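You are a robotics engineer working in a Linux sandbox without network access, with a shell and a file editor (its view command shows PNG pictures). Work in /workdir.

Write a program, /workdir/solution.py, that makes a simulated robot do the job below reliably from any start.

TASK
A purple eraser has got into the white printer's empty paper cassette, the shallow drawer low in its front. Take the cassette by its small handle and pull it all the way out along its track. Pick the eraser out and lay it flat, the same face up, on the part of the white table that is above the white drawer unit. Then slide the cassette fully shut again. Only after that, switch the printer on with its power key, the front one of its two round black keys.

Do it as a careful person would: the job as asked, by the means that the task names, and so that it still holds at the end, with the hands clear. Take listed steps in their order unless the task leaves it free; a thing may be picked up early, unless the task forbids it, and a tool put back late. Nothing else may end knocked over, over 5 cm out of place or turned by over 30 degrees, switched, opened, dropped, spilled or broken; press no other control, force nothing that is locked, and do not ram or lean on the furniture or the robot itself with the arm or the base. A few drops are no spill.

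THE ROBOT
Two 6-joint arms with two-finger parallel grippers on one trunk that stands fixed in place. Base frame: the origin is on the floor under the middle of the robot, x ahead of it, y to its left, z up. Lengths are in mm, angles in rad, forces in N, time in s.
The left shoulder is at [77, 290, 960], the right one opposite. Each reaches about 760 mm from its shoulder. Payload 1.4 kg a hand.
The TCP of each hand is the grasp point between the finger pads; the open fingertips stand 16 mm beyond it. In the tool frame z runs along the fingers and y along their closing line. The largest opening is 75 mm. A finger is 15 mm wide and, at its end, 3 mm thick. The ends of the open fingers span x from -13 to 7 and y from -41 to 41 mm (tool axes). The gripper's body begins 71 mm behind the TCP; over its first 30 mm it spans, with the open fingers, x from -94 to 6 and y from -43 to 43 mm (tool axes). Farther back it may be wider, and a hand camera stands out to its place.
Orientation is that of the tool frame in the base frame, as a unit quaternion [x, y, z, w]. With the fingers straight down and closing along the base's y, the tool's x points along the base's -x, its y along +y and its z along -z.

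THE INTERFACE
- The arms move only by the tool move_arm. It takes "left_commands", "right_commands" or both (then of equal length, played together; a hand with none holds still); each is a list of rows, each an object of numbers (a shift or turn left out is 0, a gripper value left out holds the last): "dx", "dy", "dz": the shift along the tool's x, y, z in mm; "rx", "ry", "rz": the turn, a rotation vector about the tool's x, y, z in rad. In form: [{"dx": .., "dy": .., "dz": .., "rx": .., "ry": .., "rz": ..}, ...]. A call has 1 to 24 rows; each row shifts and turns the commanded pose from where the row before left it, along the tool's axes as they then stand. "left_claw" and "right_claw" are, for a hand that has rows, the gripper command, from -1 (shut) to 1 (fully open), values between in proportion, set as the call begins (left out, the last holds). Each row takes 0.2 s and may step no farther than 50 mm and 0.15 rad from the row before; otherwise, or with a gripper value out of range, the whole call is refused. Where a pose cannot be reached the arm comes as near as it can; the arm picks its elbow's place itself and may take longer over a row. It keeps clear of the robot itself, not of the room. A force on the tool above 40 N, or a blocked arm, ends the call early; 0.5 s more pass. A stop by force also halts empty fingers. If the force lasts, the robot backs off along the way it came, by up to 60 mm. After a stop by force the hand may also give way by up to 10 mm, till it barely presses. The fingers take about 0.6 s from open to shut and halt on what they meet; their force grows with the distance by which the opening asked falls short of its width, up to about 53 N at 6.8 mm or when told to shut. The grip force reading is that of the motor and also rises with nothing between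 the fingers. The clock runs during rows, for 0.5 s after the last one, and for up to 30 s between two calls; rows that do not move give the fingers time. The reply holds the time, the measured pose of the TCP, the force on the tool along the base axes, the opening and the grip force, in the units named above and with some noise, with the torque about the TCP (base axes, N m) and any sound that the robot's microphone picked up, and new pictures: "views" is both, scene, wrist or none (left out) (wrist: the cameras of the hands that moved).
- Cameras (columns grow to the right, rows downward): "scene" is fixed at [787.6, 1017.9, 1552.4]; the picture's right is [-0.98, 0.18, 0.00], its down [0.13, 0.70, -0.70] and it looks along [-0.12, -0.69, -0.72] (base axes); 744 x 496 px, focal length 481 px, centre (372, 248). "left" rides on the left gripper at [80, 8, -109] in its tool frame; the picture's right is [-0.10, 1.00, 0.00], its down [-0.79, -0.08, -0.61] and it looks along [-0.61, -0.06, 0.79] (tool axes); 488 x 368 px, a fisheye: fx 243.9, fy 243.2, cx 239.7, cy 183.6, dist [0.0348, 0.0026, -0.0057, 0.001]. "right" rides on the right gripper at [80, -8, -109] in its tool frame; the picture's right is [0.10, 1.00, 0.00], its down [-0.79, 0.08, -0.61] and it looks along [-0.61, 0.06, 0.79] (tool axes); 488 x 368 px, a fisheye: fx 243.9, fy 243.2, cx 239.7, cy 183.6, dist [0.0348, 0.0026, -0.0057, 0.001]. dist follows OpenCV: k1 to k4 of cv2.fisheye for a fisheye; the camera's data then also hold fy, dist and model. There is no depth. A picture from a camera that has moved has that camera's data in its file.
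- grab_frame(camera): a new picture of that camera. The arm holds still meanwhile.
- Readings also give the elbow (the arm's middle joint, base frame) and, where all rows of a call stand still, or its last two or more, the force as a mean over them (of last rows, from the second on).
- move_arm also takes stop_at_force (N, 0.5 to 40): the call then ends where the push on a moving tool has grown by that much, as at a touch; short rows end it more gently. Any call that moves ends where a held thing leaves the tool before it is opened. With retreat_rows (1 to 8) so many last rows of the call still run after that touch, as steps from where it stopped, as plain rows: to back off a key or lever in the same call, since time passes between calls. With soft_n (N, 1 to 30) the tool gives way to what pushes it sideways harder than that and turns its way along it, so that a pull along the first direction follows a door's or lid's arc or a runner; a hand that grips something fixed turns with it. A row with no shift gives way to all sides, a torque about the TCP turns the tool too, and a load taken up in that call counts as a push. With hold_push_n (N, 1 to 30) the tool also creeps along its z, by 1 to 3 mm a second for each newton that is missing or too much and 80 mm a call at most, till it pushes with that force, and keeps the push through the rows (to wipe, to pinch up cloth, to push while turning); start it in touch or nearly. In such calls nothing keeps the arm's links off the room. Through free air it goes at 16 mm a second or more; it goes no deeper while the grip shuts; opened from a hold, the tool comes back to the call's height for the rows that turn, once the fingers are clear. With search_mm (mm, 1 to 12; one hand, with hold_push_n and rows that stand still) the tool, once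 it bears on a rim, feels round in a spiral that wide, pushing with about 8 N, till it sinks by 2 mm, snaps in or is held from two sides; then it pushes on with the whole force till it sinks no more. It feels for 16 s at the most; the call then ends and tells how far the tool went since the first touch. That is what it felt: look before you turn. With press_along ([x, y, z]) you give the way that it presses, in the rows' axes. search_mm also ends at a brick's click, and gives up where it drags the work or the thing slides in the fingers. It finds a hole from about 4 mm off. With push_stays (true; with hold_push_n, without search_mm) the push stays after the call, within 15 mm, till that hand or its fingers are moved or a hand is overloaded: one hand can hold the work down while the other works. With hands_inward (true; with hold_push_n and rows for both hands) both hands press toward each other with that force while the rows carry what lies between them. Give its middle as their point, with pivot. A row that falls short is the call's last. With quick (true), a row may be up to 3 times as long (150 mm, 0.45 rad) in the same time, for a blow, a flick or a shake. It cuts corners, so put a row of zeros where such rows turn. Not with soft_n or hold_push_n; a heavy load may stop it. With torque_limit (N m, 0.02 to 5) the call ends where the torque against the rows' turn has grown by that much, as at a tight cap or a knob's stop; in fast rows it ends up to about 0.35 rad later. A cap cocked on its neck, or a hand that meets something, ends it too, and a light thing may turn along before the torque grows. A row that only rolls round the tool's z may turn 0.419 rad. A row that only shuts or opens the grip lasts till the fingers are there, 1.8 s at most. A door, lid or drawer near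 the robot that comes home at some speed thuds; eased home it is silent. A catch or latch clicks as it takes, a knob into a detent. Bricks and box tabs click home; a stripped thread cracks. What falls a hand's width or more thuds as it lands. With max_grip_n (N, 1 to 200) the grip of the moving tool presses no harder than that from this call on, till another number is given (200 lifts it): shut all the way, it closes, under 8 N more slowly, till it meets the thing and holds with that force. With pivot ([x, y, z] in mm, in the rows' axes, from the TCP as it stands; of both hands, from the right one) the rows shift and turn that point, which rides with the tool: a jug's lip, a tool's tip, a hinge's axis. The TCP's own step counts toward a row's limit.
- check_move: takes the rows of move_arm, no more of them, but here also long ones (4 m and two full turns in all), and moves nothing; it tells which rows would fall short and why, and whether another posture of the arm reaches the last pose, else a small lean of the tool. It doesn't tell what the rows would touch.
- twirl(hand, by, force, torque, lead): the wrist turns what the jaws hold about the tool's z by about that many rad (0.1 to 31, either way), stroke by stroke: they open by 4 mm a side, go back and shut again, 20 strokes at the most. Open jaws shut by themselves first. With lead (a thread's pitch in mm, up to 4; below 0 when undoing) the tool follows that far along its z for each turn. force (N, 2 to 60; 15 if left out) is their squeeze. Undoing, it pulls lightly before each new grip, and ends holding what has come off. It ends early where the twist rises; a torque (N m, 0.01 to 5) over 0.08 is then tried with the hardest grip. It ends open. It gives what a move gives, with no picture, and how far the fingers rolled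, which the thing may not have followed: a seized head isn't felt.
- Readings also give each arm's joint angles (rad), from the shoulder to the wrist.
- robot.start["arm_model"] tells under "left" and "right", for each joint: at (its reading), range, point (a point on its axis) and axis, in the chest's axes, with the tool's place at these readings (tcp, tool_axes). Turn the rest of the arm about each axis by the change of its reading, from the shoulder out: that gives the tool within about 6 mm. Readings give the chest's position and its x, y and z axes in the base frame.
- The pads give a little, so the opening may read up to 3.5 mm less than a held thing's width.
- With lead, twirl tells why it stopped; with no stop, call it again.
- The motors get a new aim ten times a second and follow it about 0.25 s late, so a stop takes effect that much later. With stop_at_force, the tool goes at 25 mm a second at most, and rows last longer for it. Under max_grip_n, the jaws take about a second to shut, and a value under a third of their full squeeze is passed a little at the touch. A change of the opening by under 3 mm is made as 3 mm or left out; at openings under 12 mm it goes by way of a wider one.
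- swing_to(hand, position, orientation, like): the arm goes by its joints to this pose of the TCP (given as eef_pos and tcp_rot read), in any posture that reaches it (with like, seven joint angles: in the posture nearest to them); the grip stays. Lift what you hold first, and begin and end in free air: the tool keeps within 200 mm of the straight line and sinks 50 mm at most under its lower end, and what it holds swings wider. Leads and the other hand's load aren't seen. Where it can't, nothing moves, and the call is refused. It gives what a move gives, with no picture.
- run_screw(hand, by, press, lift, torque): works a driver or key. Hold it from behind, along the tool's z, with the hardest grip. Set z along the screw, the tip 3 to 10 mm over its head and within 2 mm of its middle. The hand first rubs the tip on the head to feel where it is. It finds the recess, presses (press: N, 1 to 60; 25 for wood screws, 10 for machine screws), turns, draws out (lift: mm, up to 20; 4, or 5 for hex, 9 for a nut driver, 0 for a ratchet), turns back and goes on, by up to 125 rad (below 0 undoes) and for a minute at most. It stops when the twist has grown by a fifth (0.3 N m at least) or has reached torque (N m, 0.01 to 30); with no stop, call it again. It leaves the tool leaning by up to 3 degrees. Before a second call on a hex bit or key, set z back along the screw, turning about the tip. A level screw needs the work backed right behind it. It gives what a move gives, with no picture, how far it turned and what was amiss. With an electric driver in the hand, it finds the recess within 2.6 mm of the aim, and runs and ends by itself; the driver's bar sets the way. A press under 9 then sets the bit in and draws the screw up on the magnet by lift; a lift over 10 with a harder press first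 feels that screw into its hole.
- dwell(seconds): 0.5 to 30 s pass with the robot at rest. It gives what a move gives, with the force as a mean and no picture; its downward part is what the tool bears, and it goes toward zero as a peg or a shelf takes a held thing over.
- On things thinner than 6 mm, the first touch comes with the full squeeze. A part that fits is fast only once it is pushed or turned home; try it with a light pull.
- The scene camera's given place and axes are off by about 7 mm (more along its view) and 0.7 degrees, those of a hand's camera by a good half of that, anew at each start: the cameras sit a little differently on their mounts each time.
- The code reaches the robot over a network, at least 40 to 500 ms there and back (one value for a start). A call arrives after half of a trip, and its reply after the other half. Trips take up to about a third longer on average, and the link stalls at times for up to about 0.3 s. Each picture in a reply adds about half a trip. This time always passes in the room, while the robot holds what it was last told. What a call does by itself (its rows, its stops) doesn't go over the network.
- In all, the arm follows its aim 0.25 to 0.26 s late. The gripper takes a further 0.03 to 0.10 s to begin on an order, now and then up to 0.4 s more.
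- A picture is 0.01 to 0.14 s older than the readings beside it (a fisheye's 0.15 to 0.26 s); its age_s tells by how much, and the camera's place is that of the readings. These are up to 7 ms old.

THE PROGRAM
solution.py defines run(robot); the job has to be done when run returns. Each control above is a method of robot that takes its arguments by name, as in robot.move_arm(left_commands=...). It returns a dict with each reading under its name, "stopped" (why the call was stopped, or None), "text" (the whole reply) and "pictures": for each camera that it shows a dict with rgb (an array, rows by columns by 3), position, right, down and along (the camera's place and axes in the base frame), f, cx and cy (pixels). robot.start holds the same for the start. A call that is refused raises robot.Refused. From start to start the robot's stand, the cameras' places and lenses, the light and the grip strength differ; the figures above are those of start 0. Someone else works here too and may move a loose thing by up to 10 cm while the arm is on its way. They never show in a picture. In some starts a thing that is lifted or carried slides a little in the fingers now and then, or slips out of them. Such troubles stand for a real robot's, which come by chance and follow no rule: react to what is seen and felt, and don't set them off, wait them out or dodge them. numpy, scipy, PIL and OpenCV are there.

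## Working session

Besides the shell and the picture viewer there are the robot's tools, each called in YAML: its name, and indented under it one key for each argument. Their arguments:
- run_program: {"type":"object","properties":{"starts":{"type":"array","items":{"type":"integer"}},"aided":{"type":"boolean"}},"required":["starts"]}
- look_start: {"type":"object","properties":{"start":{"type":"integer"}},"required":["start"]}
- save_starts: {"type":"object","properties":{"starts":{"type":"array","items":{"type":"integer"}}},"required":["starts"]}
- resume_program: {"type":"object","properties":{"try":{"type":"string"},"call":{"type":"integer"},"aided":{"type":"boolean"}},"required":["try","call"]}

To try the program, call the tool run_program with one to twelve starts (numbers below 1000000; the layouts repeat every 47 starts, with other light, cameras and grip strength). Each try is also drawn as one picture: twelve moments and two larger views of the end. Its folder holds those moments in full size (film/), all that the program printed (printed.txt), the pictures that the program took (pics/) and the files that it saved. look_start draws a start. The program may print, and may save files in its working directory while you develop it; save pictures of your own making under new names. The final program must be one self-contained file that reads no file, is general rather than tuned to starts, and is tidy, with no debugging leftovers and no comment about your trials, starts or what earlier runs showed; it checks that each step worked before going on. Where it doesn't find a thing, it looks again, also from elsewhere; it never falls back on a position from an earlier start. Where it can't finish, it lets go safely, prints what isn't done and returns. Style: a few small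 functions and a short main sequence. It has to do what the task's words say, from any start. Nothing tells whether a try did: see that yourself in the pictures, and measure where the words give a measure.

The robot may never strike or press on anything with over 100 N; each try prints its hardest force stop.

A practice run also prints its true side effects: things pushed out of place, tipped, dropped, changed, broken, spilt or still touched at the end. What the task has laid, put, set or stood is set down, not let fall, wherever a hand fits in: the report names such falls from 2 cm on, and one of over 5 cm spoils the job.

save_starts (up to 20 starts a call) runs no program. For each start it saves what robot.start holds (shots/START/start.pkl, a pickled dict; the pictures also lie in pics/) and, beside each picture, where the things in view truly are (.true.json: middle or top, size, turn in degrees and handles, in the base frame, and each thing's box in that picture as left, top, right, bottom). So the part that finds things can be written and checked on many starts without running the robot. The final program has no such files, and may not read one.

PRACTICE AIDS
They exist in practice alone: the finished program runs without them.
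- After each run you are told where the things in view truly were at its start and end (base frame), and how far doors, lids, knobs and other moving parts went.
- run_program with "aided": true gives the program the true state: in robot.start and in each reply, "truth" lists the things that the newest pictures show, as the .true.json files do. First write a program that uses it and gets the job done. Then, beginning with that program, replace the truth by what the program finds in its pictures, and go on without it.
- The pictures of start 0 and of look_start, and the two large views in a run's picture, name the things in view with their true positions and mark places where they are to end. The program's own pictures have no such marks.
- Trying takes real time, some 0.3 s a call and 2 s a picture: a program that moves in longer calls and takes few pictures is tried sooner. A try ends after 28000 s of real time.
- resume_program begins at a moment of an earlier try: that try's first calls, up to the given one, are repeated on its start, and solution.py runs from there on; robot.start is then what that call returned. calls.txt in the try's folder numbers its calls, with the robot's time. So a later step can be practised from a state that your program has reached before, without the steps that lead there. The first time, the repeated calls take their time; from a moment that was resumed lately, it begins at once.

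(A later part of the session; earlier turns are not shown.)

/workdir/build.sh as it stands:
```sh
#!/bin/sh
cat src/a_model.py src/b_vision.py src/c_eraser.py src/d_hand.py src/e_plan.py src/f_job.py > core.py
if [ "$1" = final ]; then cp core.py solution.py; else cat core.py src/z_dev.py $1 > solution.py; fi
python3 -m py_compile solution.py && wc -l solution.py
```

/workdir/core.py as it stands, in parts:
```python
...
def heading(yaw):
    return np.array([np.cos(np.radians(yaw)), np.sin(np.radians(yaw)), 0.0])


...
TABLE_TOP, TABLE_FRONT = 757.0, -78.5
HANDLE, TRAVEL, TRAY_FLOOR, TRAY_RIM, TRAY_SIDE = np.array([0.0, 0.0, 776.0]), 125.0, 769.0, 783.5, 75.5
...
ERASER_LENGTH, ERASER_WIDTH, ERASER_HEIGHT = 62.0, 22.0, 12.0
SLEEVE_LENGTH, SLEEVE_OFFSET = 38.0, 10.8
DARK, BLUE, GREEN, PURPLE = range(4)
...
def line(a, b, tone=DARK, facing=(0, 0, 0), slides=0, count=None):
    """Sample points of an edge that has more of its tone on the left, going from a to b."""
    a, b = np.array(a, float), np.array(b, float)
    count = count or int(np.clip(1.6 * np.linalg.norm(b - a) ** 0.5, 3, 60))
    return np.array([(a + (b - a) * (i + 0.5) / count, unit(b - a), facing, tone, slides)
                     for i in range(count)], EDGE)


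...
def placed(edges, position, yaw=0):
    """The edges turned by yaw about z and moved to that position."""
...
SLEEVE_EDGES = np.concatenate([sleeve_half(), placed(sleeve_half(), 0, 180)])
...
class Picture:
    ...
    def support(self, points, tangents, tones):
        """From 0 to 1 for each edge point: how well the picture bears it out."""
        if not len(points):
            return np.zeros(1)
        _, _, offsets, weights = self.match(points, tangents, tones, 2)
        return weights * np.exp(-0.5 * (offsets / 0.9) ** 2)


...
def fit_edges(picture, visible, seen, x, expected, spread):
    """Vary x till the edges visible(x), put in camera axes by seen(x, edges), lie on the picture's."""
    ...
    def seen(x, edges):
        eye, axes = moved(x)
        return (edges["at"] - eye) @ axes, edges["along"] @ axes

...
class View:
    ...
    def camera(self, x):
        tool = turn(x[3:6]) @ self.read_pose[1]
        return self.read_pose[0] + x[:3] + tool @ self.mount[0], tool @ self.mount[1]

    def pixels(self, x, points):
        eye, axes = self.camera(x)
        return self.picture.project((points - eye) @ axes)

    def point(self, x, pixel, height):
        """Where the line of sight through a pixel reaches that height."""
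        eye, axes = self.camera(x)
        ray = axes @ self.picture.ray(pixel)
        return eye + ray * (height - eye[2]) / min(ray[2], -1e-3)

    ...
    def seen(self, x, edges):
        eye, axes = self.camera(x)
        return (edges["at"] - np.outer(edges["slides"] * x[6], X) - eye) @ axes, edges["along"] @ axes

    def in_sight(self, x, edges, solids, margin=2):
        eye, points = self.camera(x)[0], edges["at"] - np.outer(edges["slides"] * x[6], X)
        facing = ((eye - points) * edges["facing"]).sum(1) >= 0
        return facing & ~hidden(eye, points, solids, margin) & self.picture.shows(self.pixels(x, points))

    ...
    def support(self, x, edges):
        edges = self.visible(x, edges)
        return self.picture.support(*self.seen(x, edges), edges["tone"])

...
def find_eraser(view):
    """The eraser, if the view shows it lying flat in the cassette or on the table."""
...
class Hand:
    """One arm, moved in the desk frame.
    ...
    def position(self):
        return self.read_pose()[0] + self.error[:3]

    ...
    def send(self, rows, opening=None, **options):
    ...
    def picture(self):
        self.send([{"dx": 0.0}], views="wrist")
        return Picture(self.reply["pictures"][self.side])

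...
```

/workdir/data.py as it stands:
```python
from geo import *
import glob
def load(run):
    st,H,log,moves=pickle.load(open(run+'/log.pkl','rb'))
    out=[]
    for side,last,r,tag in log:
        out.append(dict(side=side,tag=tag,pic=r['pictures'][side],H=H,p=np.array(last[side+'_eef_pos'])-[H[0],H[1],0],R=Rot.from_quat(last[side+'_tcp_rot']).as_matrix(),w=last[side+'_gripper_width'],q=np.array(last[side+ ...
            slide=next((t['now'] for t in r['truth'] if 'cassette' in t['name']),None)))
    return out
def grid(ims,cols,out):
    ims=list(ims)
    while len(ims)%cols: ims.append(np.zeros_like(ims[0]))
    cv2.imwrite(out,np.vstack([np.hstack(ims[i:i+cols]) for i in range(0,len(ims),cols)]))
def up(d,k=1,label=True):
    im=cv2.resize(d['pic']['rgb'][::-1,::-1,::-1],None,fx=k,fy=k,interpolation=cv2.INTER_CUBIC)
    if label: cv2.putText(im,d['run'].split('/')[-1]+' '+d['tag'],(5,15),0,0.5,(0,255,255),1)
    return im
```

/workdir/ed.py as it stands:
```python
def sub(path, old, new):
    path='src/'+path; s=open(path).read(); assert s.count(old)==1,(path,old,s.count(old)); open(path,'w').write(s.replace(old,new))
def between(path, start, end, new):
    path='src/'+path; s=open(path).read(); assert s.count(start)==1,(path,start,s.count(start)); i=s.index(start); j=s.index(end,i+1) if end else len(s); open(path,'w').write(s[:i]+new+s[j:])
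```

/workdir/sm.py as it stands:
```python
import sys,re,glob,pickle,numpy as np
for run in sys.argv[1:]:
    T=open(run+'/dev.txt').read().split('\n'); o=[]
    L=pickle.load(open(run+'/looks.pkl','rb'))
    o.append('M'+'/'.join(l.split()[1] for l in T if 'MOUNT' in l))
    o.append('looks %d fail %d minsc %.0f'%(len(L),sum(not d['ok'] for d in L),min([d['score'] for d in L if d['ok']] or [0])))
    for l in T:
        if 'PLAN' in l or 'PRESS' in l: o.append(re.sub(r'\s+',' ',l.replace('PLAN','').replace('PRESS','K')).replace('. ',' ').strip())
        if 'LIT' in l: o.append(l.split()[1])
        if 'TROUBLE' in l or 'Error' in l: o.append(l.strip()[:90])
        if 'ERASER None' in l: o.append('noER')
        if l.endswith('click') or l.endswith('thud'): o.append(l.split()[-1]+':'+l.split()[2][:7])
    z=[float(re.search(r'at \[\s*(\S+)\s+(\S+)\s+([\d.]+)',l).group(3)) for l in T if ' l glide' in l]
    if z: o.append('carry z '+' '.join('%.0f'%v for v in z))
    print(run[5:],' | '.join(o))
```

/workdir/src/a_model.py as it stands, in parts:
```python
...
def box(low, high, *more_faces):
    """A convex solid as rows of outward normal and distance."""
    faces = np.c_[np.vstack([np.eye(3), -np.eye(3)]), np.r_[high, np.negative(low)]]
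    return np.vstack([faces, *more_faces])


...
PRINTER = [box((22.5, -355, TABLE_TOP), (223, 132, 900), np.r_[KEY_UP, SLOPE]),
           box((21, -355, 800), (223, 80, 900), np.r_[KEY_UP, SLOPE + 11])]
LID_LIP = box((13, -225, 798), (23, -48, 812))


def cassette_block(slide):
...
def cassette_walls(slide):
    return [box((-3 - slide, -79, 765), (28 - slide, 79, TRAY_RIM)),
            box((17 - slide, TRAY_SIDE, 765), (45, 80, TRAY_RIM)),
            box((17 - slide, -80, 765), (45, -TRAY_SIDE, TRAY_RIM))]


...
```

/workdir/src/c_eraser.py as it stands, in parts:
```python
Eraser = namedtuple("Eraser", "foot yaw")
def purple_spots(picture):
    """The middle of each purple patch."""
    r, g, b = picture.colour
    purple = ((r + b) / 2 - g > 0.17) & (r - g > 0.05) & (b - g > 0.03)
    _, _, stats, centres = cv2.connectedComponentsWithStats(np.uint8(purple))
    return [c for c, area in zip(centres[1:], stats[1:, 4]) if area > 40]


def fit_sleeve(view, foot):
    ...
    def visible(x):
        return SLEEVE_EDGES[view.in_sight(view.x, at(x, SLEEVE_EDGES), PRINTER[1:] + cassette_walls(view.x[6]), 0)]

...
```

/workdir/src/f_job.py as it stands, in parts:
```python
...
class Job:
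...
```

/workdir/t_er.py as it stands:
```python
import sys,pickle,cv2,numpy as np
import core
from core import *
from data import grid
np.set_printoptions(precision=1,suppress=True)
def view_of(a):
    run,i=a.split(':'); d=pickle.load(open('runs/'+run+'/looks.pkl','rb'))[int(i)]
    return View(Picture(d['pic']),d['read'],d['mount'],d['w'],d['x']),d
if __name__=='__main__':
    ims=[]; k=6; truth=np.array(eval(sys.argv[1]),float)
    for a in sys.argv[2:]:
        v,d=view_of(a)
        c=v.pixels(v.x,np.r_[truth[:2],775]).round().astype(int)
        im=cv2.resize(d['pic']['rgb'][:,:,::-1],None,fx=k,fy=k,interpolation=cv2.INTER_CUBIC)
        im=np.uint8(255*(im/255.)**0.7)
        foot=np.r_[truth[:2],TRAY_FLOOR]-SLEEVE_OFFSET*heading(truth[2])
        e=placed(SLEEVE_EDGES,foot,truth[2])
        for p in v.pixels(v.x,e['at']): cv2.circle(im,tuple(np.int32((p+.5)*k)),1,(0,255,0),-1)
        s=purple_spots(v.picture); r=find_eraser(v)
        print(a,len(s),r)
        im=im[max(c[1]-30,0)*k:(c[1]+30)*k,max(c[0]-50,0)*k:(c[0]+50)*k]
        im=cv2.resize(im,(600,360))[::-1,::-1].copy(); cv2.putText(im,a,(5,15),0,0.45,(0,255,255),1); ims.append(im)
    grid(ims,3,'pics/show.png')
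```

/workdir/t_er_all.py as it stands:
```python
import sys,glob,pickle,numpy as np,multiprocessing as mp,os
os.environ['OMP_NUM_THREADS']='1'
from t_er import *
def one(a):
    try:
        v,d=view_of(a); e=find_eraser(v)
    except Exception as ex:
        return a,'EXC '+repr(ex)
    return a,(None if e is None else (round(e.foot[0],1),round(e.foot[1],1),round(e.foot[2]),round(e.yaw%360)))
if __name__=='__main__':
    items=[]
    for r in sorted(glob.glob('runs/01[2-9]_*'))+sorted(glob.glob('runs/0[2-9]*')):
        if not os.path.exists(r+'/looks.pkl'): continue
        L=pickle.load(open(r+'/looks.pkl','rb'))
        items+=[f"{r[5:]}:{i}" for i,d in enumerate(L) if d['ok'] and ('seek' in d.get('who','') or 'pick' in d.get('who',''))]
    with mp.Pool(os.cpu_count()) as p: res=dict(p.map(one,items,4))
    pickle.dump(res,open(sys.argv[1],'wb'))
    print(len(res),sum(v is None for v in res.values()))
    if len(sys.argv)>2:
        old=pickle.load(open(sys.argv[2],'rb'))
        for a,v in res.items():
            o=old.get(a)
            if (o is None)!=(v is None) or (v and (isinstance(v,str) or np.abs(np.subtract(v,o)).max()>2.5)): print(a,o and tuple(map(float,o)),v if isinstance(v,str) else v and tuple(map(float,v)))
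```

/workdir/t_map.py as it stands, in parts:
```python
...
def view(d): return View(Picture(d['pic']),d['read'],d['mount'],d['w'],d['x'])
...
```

```bash
cd /workdir && python3 - <<'EOF'
from ed import *
sub('a_model.py','LID_LIP = box((13, -225, 798), (23, -48, 812))\n','LID_LIP = box((13, -225, 798), (23, -48, 812))\nOVER_SLOT = [PRINTER[1], LID_LIP, box((22.5, -355, 786), (223, 132, 800))]\n')
sub('c_eraser.py','PRINTER[1:] + cassette_walls(view.x[6]), 0)]','OVER_SLOT + cassette_walls(view.x[6]), 0)]')
EOF
./build.sh x_stage.py && python3 t_er_all.py er_new.pkl er_old.pkl
```

```text
1100 solution.py
211 24
018_start151:10 None (30.5, 5.1, 769.0, 262.0)
018_start151:13 None (32.8, 5.1, 769.0, 263.0)
018_start151:14 None (35.8, 26.2, 769.0, 83.0)
018_start151:16 None (33.3, 5.3, 769.0, 264.0)
018_start151:17 None (32.4, 5.4, 769.0, 262.0)
018_start151:19 None (33.1, 5.1, 769.0, 263.0)
018_start151:20 None (32.8, 5.2, 769.0, 262.0)
018_start151:21 (22.2, 14.0, 769.0, 314.0) (25.0, 14.1, 769.0, 302.0)
018_start151:24 None (40.2, 12.7, 769.0, 339.0)
018_start151:27 None (39.9, 14.2, 769.0, 340.0)
018_start151:29 None (45.3, 19.7, 769.0, 352.0)
018_start151:30 None (42.1, 13.6, 769.0, 339.0)
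018_start151:32 (41.3, 27.0, 769.0, 92.0) None
018_start151:35 None (42.0, 13.4, 769.0, 330.0)
018_start151:38 None (44.8, 14.2, 769.0, 341.0)
018_start151:40 None (48.5, 20.8, 769.0, 358.0)
018_start151:41 None (47.6, 16.0, 769.0, 347.0)
018_start152:12 None (28.2, -41.3, 769.0, 271.0)
018_start152:13 (20.8, -35.4, 769.0, 319.0) (22.8, -37.5, 769.0, 310.0)
018_start152:15 None (28.8, -41.7, 769.0, 272.0)
018_start152:16 None (22.4, -36.6, 769.0, 311.0)
018_start152:18 None (28.8, -41.7, 769.0, 271.0)
018_start152:19 (19.8, -33.9, 769.0, 320.0) (21.4, -35.0, 769.0, 315.0)
018_start152:21 None (28.3, -41.1, 769.0, 271.0)
018_start152:22 None (20.9, -36.7, 769.0, 305.0)
018_start152:24 None (28.8, -41.4, 769.0, 271.0)
018_start152:26 None (29.5, -41.0, 769.0, 273.0)
018_start152:27 None (28.2, -41.1, 769.0, 271.0)
018_start152:28 None (28.5, -41.2, 769.0, 272.0)
018_start152:30 None (28.6, -41.3, 769.0, 271.0)
018_start152:32 None (28.9, -19.6, 769.0, 93.0)
018_start152:33 None (28.7, -41.1, 769.0, 272.0)
018_start152:34 (21.7, -35.8, 769.0, 312.0) (22.4, -36.8, 769.0, 309.0)
018_start152:36 None (29.1, -41.1, 769.0, 272.0)
018_start152:37 None (28.0, -19.1, 769.0, 91.0)
018_start152:39 None (29.1, -40.9, 769.0, 272.0)
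018_start152:41 None (28.1, -19.1, 769.0, 95.0)
018_start152:42 None (28.7, -41.1, 769.0, 272.0)
018_start152:43 None (27.9, -18.6, 769.0, 92.0)
018_start152:45 None (28.8, -41.5, 769.0, 271.0)
018_start152:46 None (28.3, -19.1, 769.0, 91.0)
018_start152:48 None (29.2, -41.6, 769.0, 272.0)
018_start152:49 None (27.9, -18.9, 769.0, 92.0)
018_start152:51 None (28.7, -41.0, 769.0, 272.0)
018_start152:52 None (27.7, -18.3, 769.0, 92.0)
```

```bash
cd /workdir && cat > /tmp/t1.py <<'EOF'
import sys; sys.path.insert(0,'/workdir')
from t_er import *
_b=core.best
def spy(fits):
    fits=list(fits); seen=[]
    for f in sorted(fits,key=lambda f:-f.score):
        k=(round(f.x[2]%180/15),round(f.x[0]/4))
        if k not in seen and np.isfinite(f.score): seen.append(k); 
        else: continue
        if len(seen)<4: print('    %.1f %.2f'%(f.score,f.share),f.x,end='')
    print(); return _b(fits)
core.best=spy
for a in sys.argv[1:]:
    print(a,end=''); v,d=view_of(a); find_eraser(v)
EOF
python3 /tmp/t1.py 018_start151:{13,14,21,24,27,29,32} 018_start152:{12,13,16,19,22,31,32,34} 017_start147:8 017_start148:12 014_start115:8 014_start115:9
```

```text
018_start151:13    12.5 0.87 [34.1 15.8 83.3]    10.3 0.63 [ 25.7  19.7 164.7]    9.7 0.79 [34.5 16.3 81.9]
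018_start151:14    11.6 0.84 [34.6 15.5 83.3]    9.9 0.56 [ 20.1  17.1 152. ]    6.6 0.52 [28.5 18.2 36.5]
018_start151:21    1.4 0.30 [115.1 658.   38.9]    1.4 0.29 [113.8 668.2 178.3]    1.3 0.29 [103.3 668.3  86. ]
    15.0 0.69 [ 19.3  23.3 121.5]    11.6 0.71 [ 15.6  20.6 133.2]    11.4 0.79 [33.2 17.  84.1]
018_start151:24    11.7 0.69 [ 30.1  16.5 159.2]    10.4 0.62 [ 28.1  18.1 148.7]    7.7 0.50 [ 25.5  21.  139.3]
018_start151:27    11.8 0.72 [ 29.8  17.9 159.8]    8.7 0.61 [ 31.   17.1 164.1]    6.1 0.53 [34.4 19.5 28.1]
018_start151:29    7.4 0.61 [ 34.6  21.2 171.9]    7.0 0.58 [34.6 21.1  0.5]    5.2 0.51 [34.5 20.   7.9]
018_start151:32    6.3 0.54 [33.7 19.5 20.6]    5.8 0.56 [ 34.1  18.6 197.8]    4.8 0.49 [33.7 19.6 25. ]
018_start152:12    15.9 0.88 [ 28.1 -30.5  90.9]    9.3 0.56 [ 20.  -34.5 -13.7]    9.0 0.54 [ 20.4 -32.3 156.5]
018_start152:13    16.9 0.70 [ 15.9 -29.2 130. ]    15.0 0.83 [ 27.9 -30.   92.2]    14.2 0.73 [ 16.2 -28.9 127.4]
018_start152:16    15.0 0.65 [ 15.2 -28.5 131.2]    14.7 0.82 [ 28.  -30.   91.8]    12.9 0.69 [ 16.  -28.4 126.4]
018_start152:19    16.3 0.68 [ 13.8 -27.3 134.8]    14.7 0.68 [ 15.2 -31.1 -34.8]    14.4 0.81 [ 27.4 -28.3  92.7]
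018_start152:22    14.0 0.73 [ 14.6 -27.9 125.3]    13.8 0.80 [ 27.9 -29.4  91.9]    12.5 0.59 [ 12.9 -26.9 135. ]
018_start152:31    14.9 0.64 [ 13.3 -28.9 143. ]    14.4 0.63 [ 13.  -27.2 138.8]    14.4 0.84 [ 28.  -29.8  90.4]
018_start152:32    14.8 0.76 [ 29.4 -30.4  92.7]    6.8 0.46 [ 26.4 -30.9  74.9]    5.0 0.39 [  9.4 -27.3 184.8]
018_start152:34    17.1 0.69 [ 15.5 -28.5 129.4]    15.8 0.87 [ 27.7 -29.5  91.6]    14.8 0.65 [ 13.1 -28.1 138.2]
017_start147:8    29.4 0.95 [-21.5 -28.   90.7]    17.1 0.69 [-20.3 -27.9  82.1]    11.7 0.53 [-26.8 -31.8 159.7]
017_start148:12    17.5 0.89 [24.6 20.8 91.1]    7.6 0.50 [18.7 18.4 -0.8]    7.3 0.49 [ 18.5  20.7 172.2]
014_start115:8    29.2 0.95 [-58.   10.6  90.5]    5.5 0.38 [-59.3   7.   -2.8]    5.0 0.38 [-56.8   3.8  10.8]
014_start115:9    29.5 0.96 [-58.2  10.7  90.1]    4.9 0.38 [-63.2  12.7 134.9]    3.0 0.34 [-66.5   9.4 156.2]
```

```bash
cd /workdir && python3 - <<'EOF'
from ed import *
between('c_eraser.py','def fit_sleeve(view, foot):','def find_drawer_unit',
'''def unhidden(view, edges):
    """Which of the eraser's edges neither the printer nor the cassette's walls hide."""
    return view.in_sight(view.x, edges, OVER_SLOT + cassette_walls(view.x[6]), 0)


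def fit_sleeve(view, foot):
    """Fits of the sleeve, lying flat near foot, to the picture; x is its middle and its yaw."""
    def at(x, edges):
        return placed(edges, np.r_[x[:2], foot[2]], x[2])

    def visible(x):
        return SLEEVE_EDGES[unhidden(view, at(x, SLEEVE_EDGES))]

    def seen(x, edges):
        return view.seen(view.x, at(x, edges))

    starts = [np.r_[foot[:2], yaw] for yaw in range(0, 180, 15)]
    return [fit_edges(view.picture, visible, seen, x, x, np.array([8.0, 8.0, 25.0])) for x in starts]


def bare_end_support(view, foot, yaw):
    """How clearly the picture shows bare rubber standing out of the sleeve toward that yaw."""
    root, tip = (foot + heading(yaw) * d for d in (SLEEVE_LENGTH / 2 + 5, SLEEVE_OFFSET + ERASER_LENGTH / 2))
    side, eye, total = heading(yaw + 90) * ERASER_WIDTH / 2, view.camera(view.x)[0], 0
    for a, b in ((root + side, tip + side), (tip + side, tip - side), (tip - side, root - side)):
        ends = np.array([a, b]) + Z * ERASER_HEIGHT * (np.cross(Z, b - a) @ (eye - a) < 0)
        lines = [line(*ends[::way], tone) for way, tone in product((1, -1), (DARK, BLUE))]
        total += max((view.picture.support(*view.seen(view.x, e), e["tone"]) * unhidden(view, e)).mean() for e in lines)
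    return total


def find_eraser(view):
    """The eraser, if the view shows it lying flat in the cassette or on the table."""
    found = []
    for spot in purple_spots(view.picture):
        x, y, _ = view.point(view.x, spot, TRAY_FLOOR + 8)
        floor = TRAY_FLOOR if 25 - view.x[6] < x < 45 and abs(y) < 80 else TABLE_TOP
        foot = view.point(view.x, spot, floor + 8) - 8 * Z
        if TABLE_FRONT - 30 < foot[0] < 200 and abs(foot[1]) < 800:
            found += [(fit, floor) for fit in fit_sleeve(view, foot)]
    fit, floor = max(found, key=lambda f: f[0].share, default=(None, None))
    if fit is None or fit.share < 0.6:
        return None
    foot = np.r_[fit.x[:2], floor]
    yaw = max(fit.x[2], fit.x[2] + 180, key=lambda yaw: bare_end_support(view, foot, yaw))
    return Eraser(foot + SLEEVE_OFFSET * heading(yaw), yaw)


''')
EOF
./build.sh x_stage.py && python3 t_er_all.py er_new2.pkl er_new.pkl; cat > /tmp/t2.py <<'EOF'
import sys; sys.path.insert(0,'/workdir')
from t_er import *
res=pickle.load(open('/workdir/er_new2.pkl','rb'))
_f=core.fit_sleeve; S=[]
def spy(v,f):
    r=_f(v,f); S.extend(x.share for x in r); return r
core.fit_sleeve=spy
out=[]
for a,r in res.items():
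    S.clear(); v,d=view_of(a); find_eraser(v); out.append((round(max(S,default=0),2),a,r and tuple(map(float,r))))
for o in sorted(out,key=lambda o:o[0]):
    if 0.3<o[0]<0.8: print(*o)
EOF
python3 /tmp/t2.py
```

```text
1107 solution.py
211 24
018_start151:11 (33.0, 26.9, 769.0, 84.0) (31.0, 5.2, 769.0, 264.0)
018_start151:14 (35.8, 26.2, 769.0, 83.0) (33.3, 4.8, 769.0, 263.0)
018_start151:21 (25.0, 14.1, 769.0, 302.0) (34.3, 27.8, 769.0, 84.0)
018_start151:24 (40.2, 12.7, 769.0, 339.0) (20.0, 20.4, 769.0, 159.0)
018_start151:27 (39.9, 14.2, 769.0, 340.0) (19.7, 21.6, 769.0, 160.0)
018_start151:29 (45.3, 19.7, 769.0, 352.0) (23.9, 22.7, 769.0, 172.0)
018_start151:30 (42.1, 13.6, 769.0, 339.0) (22.0, 21.5, 769.0, 159.0)
018_start151:35 (42.0, 13.4, 769.0, 330.0) (25.1, 22.6, 769.0, 151.0)
018_start151:38 (44.8, 14.2, 769.0, 341.0) (24.4, 21.2, 769.0, 161.0)
018_start151:40 (48.5, 20.8, 769.0, 358.0) (27.1, 20.1, 769.0, 185.0)
018_start151:41 (47.6, 16.0, 769.0, 347.0) (26.6, 20.8, 769.0, 167.0)
018_start152:12 (28.2, -41.3, 769.0, 271.0) (27.8, -19.6, 769.0, 91.0)
018_start152:13 (22.8, -37.5, 769.0, 310.0) (27.8, -19.5, 769.0, 92.0)
018_start152:16 (22.4, -36.6, 769.0, 311.0) (27.7, -18.8, 769.0, 91.0)
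018_start152:18 (28.8, -41.7, 769.0, 271.0) (28.2, -19.8, 769.0, 91.0)
018_start152:19 (21.4, -35.0, 769.0, 315.0) (27.1, -18.2, 769.0, 91.0)
018_start152:22 (20.9, -36.7, 769.0, 305.0) (27.9, -18.9, 769.0, 91.0)
018_start152:25 (20.9, -35.1, 769.0, 320.0) (27.7, -18.5, 769.0, 91.0)
018_start152:31 (22.0, -35.4, 769.0, 323.0) (27.9, -19.0, 769.0, 90.0)
018_start152:32 (28.9, -19.6, 769.0, 93.0) (29.9, -41.2, 769.0, 273.0)
018_start152:34 (22.4, -36.8, 769.0, 309.0) (27.4, -18.7, 769.0, 92.0)
018_start152:39 (29.1, -40.9, 769.0, 272.0) (28.5, -19.5, 769.0, 91.0)
018_start152:40 (21.7, -35.2, 769.0, 324.0) (28.0, -18.7, 769.0, 91.0)
0.31 018_start151:15 None
0.31 018_start151:42 None
0.31 018_start152:23 None
0.32 018_start151:25 None
0.32 018_start151:36 None
0.32 018_start152:38 None
0.32 018_start152:44 None
0.32 018_start152:50 None
0.33 018_start152:17 None
0.33 018_start152:29 None
0.34 018_start151:18 None
0.35 018_start151:39 None
0.36 018_start151:45 None
0.36 018_start152:53 None
0.37 018_start151:28 None
0.37 018_start152:47 None
0.51 018_start151:43 None
0.53 018_start151:23 None
0.56 018_start151:32 None
0.58 018_start151:26 None
0.58 018_start151:34 None
0.58 018_start151:37 None
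0.59 018_start151:44 None
0.61 018_start151:29 (23.9, 22.7, 769.0, 172.0)
0.62 018_start151:41 (26.6, 20.8, 769.0, 167.0)
0.63 018_start151:40 (27.1, 20.1, 769.0, 185.0)
0.63 018_start152:41 (28.1, -19.1, 769.0, 95.0)
0.64 012_start108:9 (-60.1, -2.2, 769.0, 270.0)
0.64 017_start148:15 (-45.4, 1.4, 769.0, 270.0)
0.65 018_start151:30 (22.0, 21.5, 769.0, 159.0)
0.68 017_start150:15 (-0.3, 47.8, 769.0, 237.0)
0.69 018_start151:24 (20.0, 20.4, 769.0, 159.0)
0.69 018_start151:38 (24.4, 21.2, 769.0, 161.0)
0.71 018_start152:14 (28.2, -19.5, 769.0, 92.0)
0.72 018_start151:27 (19.7, 21.6, 769.0, 160.0)
0.73 018_start151:35 (25.1, 22.6, 769.0, 151.0)
0.75 017_start150:17 (-3.0, 46.0, 769.0, 237.0)
0.76 018_start152:32 (29.9, -41.2, 769.0, 273.0)
0.77 017_start150:20 (11.9, 539.5, 757.0, 181.0)
0.78 014_start118:9 (-59.4, 2.1, 769.0, 270.0)
0.78 017_start149:13 (22.6, -34.7, 769.0, 270.0)
0.79 015_start141:16 (-52.5, 28.0, 769.0, 320.0)
0.79 018_start151:21 (34.3, 27.8, 769.0, 84.0)
0.79 018_start152:10 (-50.8, -43.4, 769.0, 281.0)
0.79 018_start152:26 (29.5, -41.3, 769.0, 272.0)
```

```bash
cd /workdir && cat > /tmp/t3.py <<'EOF'
import sys; sys.path.insert(0,'/workdir')
from t_er import *
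np.set_printoptions(precision=2,suppress=True)
def parts(view, foot, yaw):
    root, tip = (foot + heading(yaw) * d for d in (SLEEVE_LENGTH / 2 + 5, SLEEVE_OFFSET + ERASER_LENGTH / 2))
    side, eye, total = heading(yaw + 90) * ERASER_WIDTH / 2, view.camera(view.x)[0], []
    for a, b in ((root + side, tip + side), (tip + side, tip - side), (tip - side, root - side)):
        ends = np.array([a, b]) + Z * ERASER_HEIGHT * (np.cross(Z, b - a) @ (eye - a) < 0)
        lines = [line(*ends[::way], tone) for way, tone in product((1, -1), (DARK, BLUE))]
        total.append([(view.picture.support(*view.seen(view.x, e), e["tone"]) * unhidden(view, e)).mean() for e in lines])
    # colour step between the sleeve's end and further out, on the side that faces the eye
    s=np.sign(side@(eye-foot))*side
    P=np.array([[foot+heading(yaw)*d+s+Z*z for d in (25,30,35)] for z in (4,8)]).reshape(-1,3)
    u,v=view.pixels(view.x,P).round().astype(int).T
    c=view.picture.colour[:,v,u].mean(1)
    print('   ',round(yaw%360),np.array(total).max(1),'b-r %.3f'%(c[2]-c[0]),'g %.2f'%c[1])
    return np.array(total).max(1).sum()
core.bare_end_support=parts
for a in sys.argv[1:]:
    print(a); v,d=view_of(a); find_eraser(v)
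EOF
python3 /tmp/t3.py 018_start152:{12,13,14,15,18,32} 018_start151:{11,13,21} 012_start108:9 014_start115:8 017_start150:20
```

```text
018_start152:12
    91 [0.52 0.27 0.  ] b-r 0.005 g 4.56
    271 [0.   0.21 0.37] b-r -0.073 g 4.60
018_start152:13
    92 [0.49 0.33 0.  ] b-r 0.003 g 4.46
    272 [0.   0.21 0.16] b-r -0.047 g 4.47
018_start152:14
    92 [0.26 0.24 0.92] b-r 0.054 g 4.32
    272 [0.   0.18 0.33] b-r -0.022 g 4.70
018_start152:15
    91 [0.26 0.27 0.  ] b-r 0.008 g 4.51
    271 [0.   0.17 0.58] b-r -0.076 g 4.59
018_start152:18
    91 [0.6  0.17 0.  ] b-r 0.009 g 4.66
    271 [0.   0.25 0.45] b-r -0.056 g 4.76
018_start152:32
    93 [0.3  0.19 0.  ] b-r 0.037 g 4.20
    273 [0.   0.23 0.27] b-r -0.018 g 4.63
018_start151:11
    84 [0.03 0.   0.  ] b-r 0.101 g 4.43
    264 [0.   0.23 0.35] b-r 0.036 g 5.11
018_start151:13
    83 [0.16 0.14 0.  ] b-r 0.008 g 3.90
    263 [0.   0.24 0.4 ] b-r 0.033 g 5.11
018_start151:21
    84 [0. 0. 0.] b-r 0.102 g 4.40
    264 [0. 0. 0.] b-r 0.062 g 5.10
012_start108:9
    90 [0.   0.   0.02] b-r -0.148 g 3.79
    270 [0.68 0.88 0.  ] b-r -0.035 g 4.50
014_start115:8
    90 [0.02 0.   0.22] b-r -0.118 g 4.84
    270 [0.34 0.83 0.19] b-r -0.178 g 4.71
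017_start150:20
    181 [0.34 0.26 0.45] b-r -0.239 g 4.79
    1 [0.01 0.03 0.67] b-r -0.200 g 4.81
```

```bash
cd /workdir && cat > x_slip.py <<'EOF'


import os
_NUMBER = int(os.getcwd().split("start")[-1]) if "start" in os.getcwd() else 0
if _NUMBER >= 160:
    Job.move_eraser = _me0
    _glide, _count = Hand.glide, [0]
    def glide(self, position, axes):
        _glide(self, position, axes)
        if self.side == "left":
            _count[0] += 1
            if _count[0] == 1 + _NUMBER % 6:
                w = self.opening
                self.send([{"dx": 0.0}] * 2, w + 12); self.send([{"dx": 0.0}] * 2, 0)
                print("let slip at", self.position.round(), self.opening)
    Hand.glide = glide
EOF
./build.sh "x_stage.py x_slip.py"
```

```text
1123 solution.py
```

run_program:
  starts: [159,162,163,165,166]

```text
start 159: the program ran to its end; ended at 535 s after 359 calls; force stops 0; side effects: none; picture: runs/019_start159/film.png
truly, at the start (base frame, mm): printer paper cassette middle [750.0, -133.0, 770.0], slid to 0.0 (shut 0.0, open 125.0); white table top [750.0, 380.0, 757.0], turned -90.0 degrees; printer power key middle [724.0, -25.0, 817.0], slid to -0.0 (shut 0.0, open 2.0); hole punch lever middle [710.0, 162.0, 815.0], turned to -0.0 degrees (shut 0.0, open 16.0)
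truly, at the end (base frame, mm): printer paper cassette middle [628.0, -133.0, 770.0], slid to 121.3 (shut 0.0, open 125.0); eraser middle [689.0, -177.0, 775.0], turned -59.0 degrees; white table top [750.0, 380.0, 757.0], turned -90.0 degrees; printer power key middle [724.0, -25.0, 817.0], slid to -0.0 (shut 0.0, open 2.0); roll end cap middle [582.0, -552.0, 908.0], turned -90.0 degrees; roll end cap middle [584.0, -604.0, 909.0], turned -90.0 degrees; hole punch lever middle [710.0, 162.0, 815.0], turned to -0.0 degrees (shut 0.0, open 16.0)
truly, parts that move: printer paper cassette slides from 0 (shut) to 125 (open) mm: 0 at the start, 0 to 125 on the way, 121.3 at the end; printer power key slides from 0 (shut) to 2 (open) mm: -0 at the start, -0 to -0 on the way, -0 at the end; hole punch lever turns from 0 (shut) to 16 (open) degrees: -0 at the start, -0 to -0 on the way, -0 at the end; printer print key slides from 0 (shut) to 2 (open) mm: -0 at the start, -0 to -0 on the way, -0 at the end; stapler arm turns from 0 (shut) to 9 (open) degrees: -0 at the start, -0 to -0 on the way, -0 at the end; printer lid turns from 0 (shut) to 85 (open) degrees: -0 at the start, -0 to -0 on the way, -0 at the end; top white drawer unit drawer slides from 0 (shut) to 265 (open) mm: 0 at the start, 0 to 0 on the way, 0 at the end; swatch book cover turns from 0 (shut) to 180 (open) degrees: -0 at the start, -0 to -0 on the way, -0 at the end
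staged (30, -40)
trouble: the eraser could not be laid on the table
Stopped because the eraser could not be laid on the table. Not done: lay the eraser on the table, shut the cassette, switch the printer on

start 162: the program ran to its end; ended at 274 s after 162 calls; force stops 0; side effects: none; picture: runs/019_start162/film.png
truly, at the start (base frame, mm): printer paper cassette middle [700.0, -83.0, 770.0], slid to 0.0 (shut 0.0, open 125.0); white table top [700.0, 430.0, 757.0], turned -90.0 degrees; printer power key middle [674.0, 25.0, 817.0], slid to -0.0 (shut 0.0, open 2.0); hole punch lever middle [660.0, 212.0, 815.0], turned to -0.0 degrees (shut 0.0, open 16.0); roll end cap middle [532.0, -502.0, 908.0], turned -90.0 degrees; hole punch middle [670.0, 210.0, 776.0], turned -100.0 degrees; printer print key middle [714.0, 25.0, 831.0], slid to -0.0 (shut 0.0, open 2.0)
truly, at the end (base frame, mm): printer paper cassette middle [700.0, -83.0, 770.0], slid to 0.1 (shut 0.0, open 125.0); eraser middle [627.0, 467.0, 763.0], turned -180.0 degrees; white table top [700.0, 430.0, 757.0], turned -90.0 degrees; printer power key middle [674.0, 25.0, 817.0], slid to -0.0 (shut 0.0, open 2.0); roll end cap middle [532.0, -502.0, 908.0], turned -90.0 degrees; roll end cap middle [534.0, -554.0, 909.0], turned -90.0 degrees; hole punch lever middle [660.0, 212.0, 815.0], turned to -0.0 degrees (shut 0.0, open 16.0); roll end cap middle [531.0, -636.0, 917.0], turned -90.0 degrees; hole punch middle [670.0, 210.0, 776.0], turned -100.0 degrees; roll end cap middle [529.0, -641.0, 857.0], turned -90.0 degrees; glitter gold vinyl roll middle [696.0, -502.0, 908.0], turned -90.0 degrees; printer lid middle [734.0, -220.0, 842.0], turned to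 -0.0 degrees (shut 0.0, open 85.0); pale vinyl roll middle [713.0, -501.0, 965.0], turned -90.0 degrees; pearl vinyl roll middle [718.0, -502.0, 1018.0], turned -90.0 degrees; matt red vinyl roll middle [708.0, -505.0, 851.0], turned -90.0 degrees; roll end cap middle [532.0, -690.0, 973.0], turned -90.0 degrees
truly, parts that move: printer paper cassette slides from 0 (shut) to 125 (open) mm: 0 at the start, 0 to 125 on the way, 0.1 at the end; printer power key slides from 0 (shut) to 2 (open) mm: -0 at the start, -0 to 0.5 on the way, -0 at the end; hole punch lever turns from 0 (shut) to 16 (open) degrees: -0 at the start, -0 to -0 on the way, -0 at the end; printer print key slides from 0 (shut) to 2 (open) mm: -0 at the start, -0 to -0 on the way, -0 at the end; stapler arm turns from 0 (shut) to 9 (open) degrees: -0 at the start, -0 to -0 on the way, -0 at the end; printer lid turns from 0 (shut) to 85 (open) degrees: -0 at the start, -0 to -0 on the way, -0 at the end; top white drawer unit drawer slides from 0 (shut) to 265 (open) mm: 0 at the start, 0 to 0 on the way, 0 at the end; swatch book cover turns from 0 (shut) to 180 (open) degrees: -0 at the start, -0 to -0 on the way, -0 at the end
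let slip at [-58. 136. 814.] 0.9
trouble: the eraser is not in the hand

start 163: the program ran to its end; ended at 258 s after 182 calls; force stops 0; side effects: none; picture: runs/019_start163/film.png
truly, at the start (base frame, mm): printer paper cassette middle [650.0, -133.0, 770.0], slid to 0.0 (shut 0.0, open 125.0); white table top [650.0, 380.0, 757.0], turned -90.0 degrees; printer power key middle [624.0, -25.0, 817.0], slid to -0.0 (shut 0.0, open 2.0); hole punch lever middle [610.0, 162.0, 815.0], turned to -0.0 degrees (shut 0.0, open 16.0); printer print key middle [664.0, -25.0, 831.0], slid to -0.0 (shut 0.0, open 2.0); hole punch middle [620.0, 160.0, 776.0], turned -100.0 degrees; printer lid middle [684.0, -270.0, 842.0], turned to -0.0 degrees (shut 0.0, open 85.0)
truly, at the end (base frame, mm): printer paper cassette middle [649.0, -133.0, 770.0], slid to 0.1 (shut 0.0, open 125.0); eraser middle [573.0, 411.0, 763.0], turned 180.0 degrees; white table top [650.0, 380.0, 757.0], turned -90.0 degrees; printer power key middle [623.0, -25.0, 817.0], slid to -0.0 (shut 0.0, open 2.0); roll end cap middle [482.0, -552.0, 908.0], turned -90.0 degrees; roll end cap middle [484.0, -604.0, 909.0], turned -90.0 degrees; hole punch lever middle [610.0, 162.0, 815.0], turned to -0.0 degrees (shut 0.0, open 16.0); printer lid middle [683.0, -270.0, 842.0], turned to -0.0 degrees (shut 0.0, open 85.0); hole punch middle [620.0, 160.0, 776.0], turned -100.0 degrees; glitter gold vinyl roll middle [646.0, -552.0, 908.0], turned -90.0 degrees; stapler arm middle [700.0, 348.0, 798.0], turned to -0.0 degrees (shut 0.0, open 9.0); pale vinyl roll middle [663.0, -551.0, 965.0], turned -90.0 degrees; roll end cap middle [481.0, -686.0, 917.0], turned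 -90.0 degrees; pearl vinyl roll middle [668.0, -552.0, 1018.0], turned -90.0 degrees; transfer printer middle [695.0, -244.0, 813.0], turned -90.0 degrees; stapler middle [700.0, 350.0, 773.0], turned -82.0 degrees
truly, parts that move: printer paper cassette slides from 0 (shut) to 125 (open) mm: 0 at the start, 0 to 125 on the way, 0.1 at the end; printer power key slides from 0 (shut) to 2 (open) mm: -0 at the start, -0 to 0.9 on the way, -0 at the end; hole punch lever turns from 0 (shut) to 16 (open) degrees: -0 at the start, -0 to -0 on the way, -0 at the end; printer print key slides from 0 (shut) to 2 (open) mm: -0 at the start, -0 to -0 on the way, -0 at the end; printer lid turns from 0 (shut) to 85 (open) degrees: -0 at the start, -0 to -0 on the way, -0 at the end; stapler arm turns from 0 (shut) to 9 (open) degrees: -0 at the start, -0 to -0 on the way, -0 at the end; top white drawer unit drawer slides from 0 (shut) to 265 (open) mm: 0 at the start, 0 to 0 on the way, 0 at the end; swatch book cover turns from 0 (shut) to 180 (open) degrees: -0 at the start, -0 to -0 on the way, -0 at the end
let slip at [-60. 222. 789.] 0.9
trouble: the eraser is not in the hand

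start 165: the program ran to its end; ended at 236 s after 161 calls; force stops 0; side effects: none; picture: runs/019_start165/film.png
truly, at the start (base frame, mm): printer paper cassette middle [700.0, -133.0, 770.0], slid to 0.0 (shut 0.0, open 125.0); white table top [700.0, 380.0, 757.0], turned -90.0 degrees; printer power key middle [674.0, -25.0, 817.0], slid to -0.0 (shut 0.0, open 2.0); hole punch lever middle [660.0, 162.0, 815.0], turned to -0.0 degrees (shut 0.0, open 16.0)
truly, at the end (base frame, mm): printer paper cassette middle [700.0, -133.0, 770.0], slid to 0.1 (shut 0.0, open 125.0); eraser middle [624.0, 415.0, 763.0], turned -1.0 degrees; white table top [700.0, 380.0, 757.0], turned -90.0 degrees; printer power key middle [674.0, -25.0, 817.0], slid to -0.0 (shut 0.0, open 2.0); roll end cap middle [532.0, -552.0, 908.0], turned -90.0 degrees; roll end cap middle [534.0, -604.0, 909.0], turned -90.0 degrees; hole punch lever middle [660.0, 162.0, 815.0], turned to -0.0 degrees (shut 0.0, open 16.0); hole punch middle [670.0, 160.0, 776.0], turned -100.0 degrees; printer lid middle [733.0, -270.0, 842.0], turned to -0.0 degrees (shut 0.0, open 85.0); roll end cap middle [531.0, -686.0, 917.0], turned -90.0 degrees; glitter gold vinyl roll middle [696.0, -552.0, 908.0], turned -90.0 degrees
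truly, parts that move: printer paper cassette slides from 0 (shut) to 125 (open) mm: 0 at the start, 0 to 125 on the way, 0.1 at the end; printer power key slides from 0 (shut) to 2 (open) mm: -0 at the start, -0 to 0.7 on the way, -0 at the end; hole punch lever turns from 0 (shut) to 16 (open) degrees: -0 at the start, -0 to -0 on the way, -0 at the end; printer print key slides from 0 (shut) to 2 (open) mm: -0 at the start, -0 to -0 on the way, -0 at the end; stapler arm turns from 0 (shut) to 9 (open) degrees: -0 at the start, -0 to -0 on the way, -0 at the end; printer lid turns from 0 (shut) to 85 (open) degrees: -0 at the start, -0 to -0 on the way, -0 at the end; top white drawer unit drawer slides from 0 (shut) to 265 (open) mm: 0 at the start, 0 to 0 on the way, 0 at the end; swatch book cover turns from 0 (shut) to 180 (open) degrees: -0 at the start, -0 to -0 on the way, -0 at the end
let slip at [-59. 389. 790.] 0.0
trouble: the eraser is not in the hand

start 166: the program ran to its end; ended at 339 s after 245 calls; force stops 0; side effects: none; picture: runs/019_start166/film.png
truly, at the start (base frame, mm): printer paper cassette middle [750.0, -83.0, 770.0], slid to 0.0 (shut 0.0, open 125.0); white table top [750.0, 430.0, 757.0], turned -90.0 degrees; printer power key middle [724.0, 25.0, 817.0], slid to -0.0 (shut 0.0, open 2.0); roll end cap middle [582.0, -502.0, 908.0], turned -90.0 degrees; roll end cap middle [584.0, -554.0, 909.0], turned -90.0 degrees; roll end cap middle [581.0, -636.0, 917.0], turned -90.0 degrees; roll end cap middle [582.0, -690.0, 973.0], turned -90.0 degrees; roll end cap middle [579.0, -641.0, 857.0], turned -90.0 degrees; roll end cap middle [592.0, -694.0, 1027.0], turned -90.0 degrees; roll end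 cap middle [586.0, -696.0, 911.0], turned -90.0 degrees
truly, at the end (base frame, mm): printer paper cassette middle [627.0, -83.0, 770.0], slid to 123.2 (shut 0.0, open 125.0); eraser middle [675.0, 469.0, 763.0], turned 1.0 degrees; white table top [750.0, 430.0, 757.0], turned -90.0 degrees; printer power key middle [724.0, 25.0, 817.0], slid to -0.0 (shut 0.0, open 2.0); roll end cap middle [582.0, -502.0, 908.0], turned -90.0 degrees; roll end cap middle [584.0, -554.0, 909.0], turned -90.0 degrees; hole punch lever middle [710.0, 212.0, 815.0], turned to -0.0 degrees (shut 0.0, open 16.0); roll end cap middle [581.0, -636.0, 917.0], turned -90.0 degrees; roll end cap middle [579.0, -641.0, 857.0], turned -90.0 degrees
truly, parts that move: printer paper cassette slides from 0 (shut) to 125 (open) mm: 0 at the start, 0 to 125 on the way, 123.2 at the end; printer power key slides from 0 (shut) to 2 (open) mm: -0 at the start, -0 to -0 on the way, -0 at the end; hole punch lever turns from 0 (shut) to 16 (open) degrees: -0 at the start, -0 to -0 on the way, -0 at the end; printer print key slides from 0 (shut) to 2 (open) mm: -0 at the start, -0 to -0 on the way, -0 at the end; printer lid turns from 0 (shut) to 85 (open) degrees: -0 at the start, -0 to -0 on the way, -0 at the end; stapler arm turns from 0 (shut) to 9 (open) degrees: -0 at the start, -0 to -0 on the way, -0 at the end; top white drawer unit drawer slides from 0 (shut) to 265 (open) mm: 0 at the start, 0 to 0 on the way, 0 at the end; swatch book cover turns from 0 (shut) to 180 (open) degrees: -0 at the start, -0 to -0 on the way, -0 at the end
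let slip at [-73. 474. 791.] 0.5
trouble: the eraser is not in the hand
trouble: the left camera can't make out the printer
trouble: the left camera can't make out the printer
trouble: the left camera can't make out the printer
trouble: the left camera can't make out the printer
trouble: the eraser could not be laid on the table
Stopped because the eraser could not be laid on the table. Not done: lay the eraser on the table, shut the cassette, switch the printer on
```

```bash
cd /workdir && python3 sm.py runs/019_start159 runs/019_start166; grep -E "LOOK|ERASER|PLAN|TROUBLE" runs/019_start166/dev.txt | sed -n '12,48p' | cut -c1-150
```

```text
019_start159 M0.96/0.96 | looks 28 fail 0 minsc 41 | [ 30 -44.] 271 swing 3s | [ 11 -25.] 120 swing 3s | [ 11 -24.] 119 swing 3s | [ 11 -24.] 119 swing 3s | [ 13 -25.] 119 swing 3s | [ 12 -25.] 122 swing 3s | [ 14 -25.] 121 swing 3s | [ 14 -25.] 120 swing 3s | TROUBLE the eraser could not be laid on the table
019_start166 M0.97/0.96 | looks 38 fail 18 minsc 21 | [-11 -43.] 270 swing 9s | [-17 -44.] 300 right [ 45 -30 30 0 0 10 0.] to [-45 0.] 3s | [-41 -1.] 330 left [ 51 -30 0 15 0 0 0.] to [ 10 551.] 1s | TROUBLE the eraser is not in the hand | [-55 455.] 19 left [42 19 0 0 0 0 0.] to [ 10 551.] 0s | TROUBLE the left camera can't make out the printer | [-55 454.] 20 left [45 20 0 0 0 0 0.] to [ 10 551.] 0s | TROUBLE the left camera can't make out the printer | [-55 454.] 19 left [45 19 0 0 0 0 0.] to [ 10 551.] 0s | TROUBLE the left camera can't make out the printer | [-55 453.] 19 left [45 19 0 0 0 0 0.] to [ 10 551.] 0s | TROUBLE the left camera can't make out the printer | [-55 454.] 19 left [45 19 0 0 0 0 0.] to [ 10 551.] 0s | TROUBLE the eraser could not be laid on the table | carry z 813 790 791 790 790 791 791 806 787 794
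   LOOK 9 True 54.0 0.7 x [-655.8   73.9  -19.3] [1.7 2.8 0.2] 123.5 moved [ 4.4  0.6 -7.7] [-0.  -0.7  0.8]
   LOOK 10 True 138.0 0.69 x [-668.3   87.4    1.6] [-2.2  0.9  1.3] 125.1 moved [ 0.2  0.1 -0.2] [-0.  -0.  -0.1]
   ERASER Eraser(foot=array([-17. , -43.7, 769. ]), yaw=np.float64(300.4605580066088))
   PLAN [-17. -44.] 300 right [ 45. -30.  30.   0.   0.  10.   0.] to [-45.   0.] 3s
   LOOK 11 True 88.0 0.77 x [-662.2   73.7  -12.9] [ 2.1  2.5 -1. ] 125.4 moved [-6.4 -0.2  6.4] [ 0.4 -0.2 -1.2]
   ERASER Eraser(foot=array([-16.7, -43.6, 769. ]), yaw=np.float64(301.1067265625246))
   LOOK 12 True 144.0 0.7 x [-668.8   87.2    1.6] [-2.1  0.9  1.4] 123.4 moved [-0.5 -0.2 -0. ] [ 0.1 -0.   0.2]
   ERASER Eraser(foot=array([-41.4,  -0.8, 769. ]), yaw=np.float64(329.7993199653625))
   PLAN [-41.  -1.] 330 left [ 51. -30.   0.  15.   0.   0.   0.] to [ 10. 551.] 1s
   LOOK 13 True 105.0 0.73 x [-667.8   88.2   -0.3] [-2.3  0.7 -0.2] 123.3 moved [ 1.1  0.9 -1.9] [-0.2 -0.2 -1.6]
   ERASER Eraser(foot=array([-40.5,   0.4, 769. ]), yaw=np.float64(329.52887469291795))
   TROUBLE the eraser is not in the hand
   LOOK 14 True 92.0 0.78 x [-667.3   87.6    6.4] [-3.  -0.8  0.6] 124.9 moved [ 0.4 -0.5  6.7] [-0.6 -1.6  0.9]
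   ERASER Eraser(foot=array([-54.5, 455.2, 757. ]), yaw=np.float64(19.15522530766298))
   PLAN [-55. 455.] 19 left [42. 19.  0.  0.  0.  0.  0.] to [ 10. 551.] 0s
   LOOK 15 False 8.0 0.58 x [-677.2   87.6   -0. ] [-3.6 -1.4 -0.2] 124.9 moved [-9.8  0.  -6.4] [-0.7 -0.5 -0.9]
   LOOK 16 False 14.0 0.82 x [-668.3   87.6    6. ] [-3.  -0.9  0.2] 124.9 moved [-1.  -0.  -0.4] [-0.1 -0.1 -0.4]
   LOOK 17 False 19.0 0.75 x [-669.1   88.4    5.1] [-2.8 -1.4  0.6] 124.9 moved [-1.8  0.8 -1.3] [ 0.2 -0.6 -0.1]
   LOOK 18 False 14.0 0.81 x [-669.4   87.7    8.1] [-2.7 -1.1  0.3] 124.9 moved [-2.1  0.   1.6] [ 0.2 -0.3 -0.3]
   TROUBLE the left camera can't make out the printer
   LOOK 19 True 97.0 0.78 x [-668.1   87.     6.2] [-2.7 -0.9  1.1] 124.9 moved [-0.8 -0.7 -0.3] [ 0.2 -0.1  0.5]
   ERASER Eraser(foot=array([-54.6, 454.3, 757. ]), yaw=np.float64(19.610105258923927))
   PLAN [-55. 454.] 20 left [45. 20.  0.  0.  0.  0.  0.] to [ 10. 551.] 0s
   LOOK 20 False 11.0 0.79 x [-669.3   87.     6.4] [-2.8 -1.2  0.5] 124.9 moved [-1.2  0.   0.2] [-0.1 -0.3 -0.7]
   LOOK 21 False 16.0 0.92 x [-669.    87.     6.5] [-2.8 -1.2  0.4] 124.9 moved [-0.9 -0.   0.3] [-0.1 -0.3 -0.7]
   LOOK 22 False 18.0 0.75 x [-668.8   87.9    4. ] [-2.7 -1.8  0.5] 124.9 moved [-0.7  0.9 -2.1] [ 0.  -0.9 -0.6]
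   LOOK 23 False 15.0 0.75 x [-670.    85.5    5.1] [-2.6 -2.   0.2] 124.9 moved [-1.9 -1.5 -1. ] [ 0.2 -1.1 -1. ]
   TROUBLE the left camera can't make out the printer
   LOOK 24 True 97.0 0.77 x [-668.    86.3    6. ] [-2.7 -1.   1.1] 124.9 moved [ 0.  -0.7 -0.1] [-0.  -0.1  0. ]
   ERASER Eraser(foot=array([-54.6, 453.7, 757. ]), yaw=np.float64(18.98456118257832))
   PLAN [-55. 454.] 19 left [45. 19.  0.  0.  0.  0.  0.] to [ 10. 551.] 0s
   LOOK 25 False 12.0 0.81 x [-668.8   86.3    6.2] [-2.8 -1.2  0.4] 124.9 moved [-0.8  0.   0.2] [-0.1 -0.2 -0.7]
   LOOK 26 False 17.0 0.89 x [-668.7   86.3    6.3] [-2.8 -1.2  0.5] 124.9 moved [-0.7 -0.   0.3] [-0.1 -0.3 -0.7]
   LOOK 27 False 19.0 0.72 x [-669.    86.7    5. ] [-2.6 -1.6  0.5] 124.9 moved [-0.9  0.4 -1. ] [ 0.1 -0.6 -0.6]
   LOOK 28 False 16.0 0.75 x [-669.7   85.9    5.9] [-2.5 -1.8  0.4] 124.9 moved [-1.6 -0.4 -0.1] [ 0.2 -0.9 -0.7]
   TROUBLE the left camera can't make out the printer
   LOOK 29 True 94.0 0.77 x [-668.4   85.4    6. ] [-2.7 -1.   1.1] 124.9 moved [-0.3 -0.9 -0. ] [-0. -0. -0.]
```

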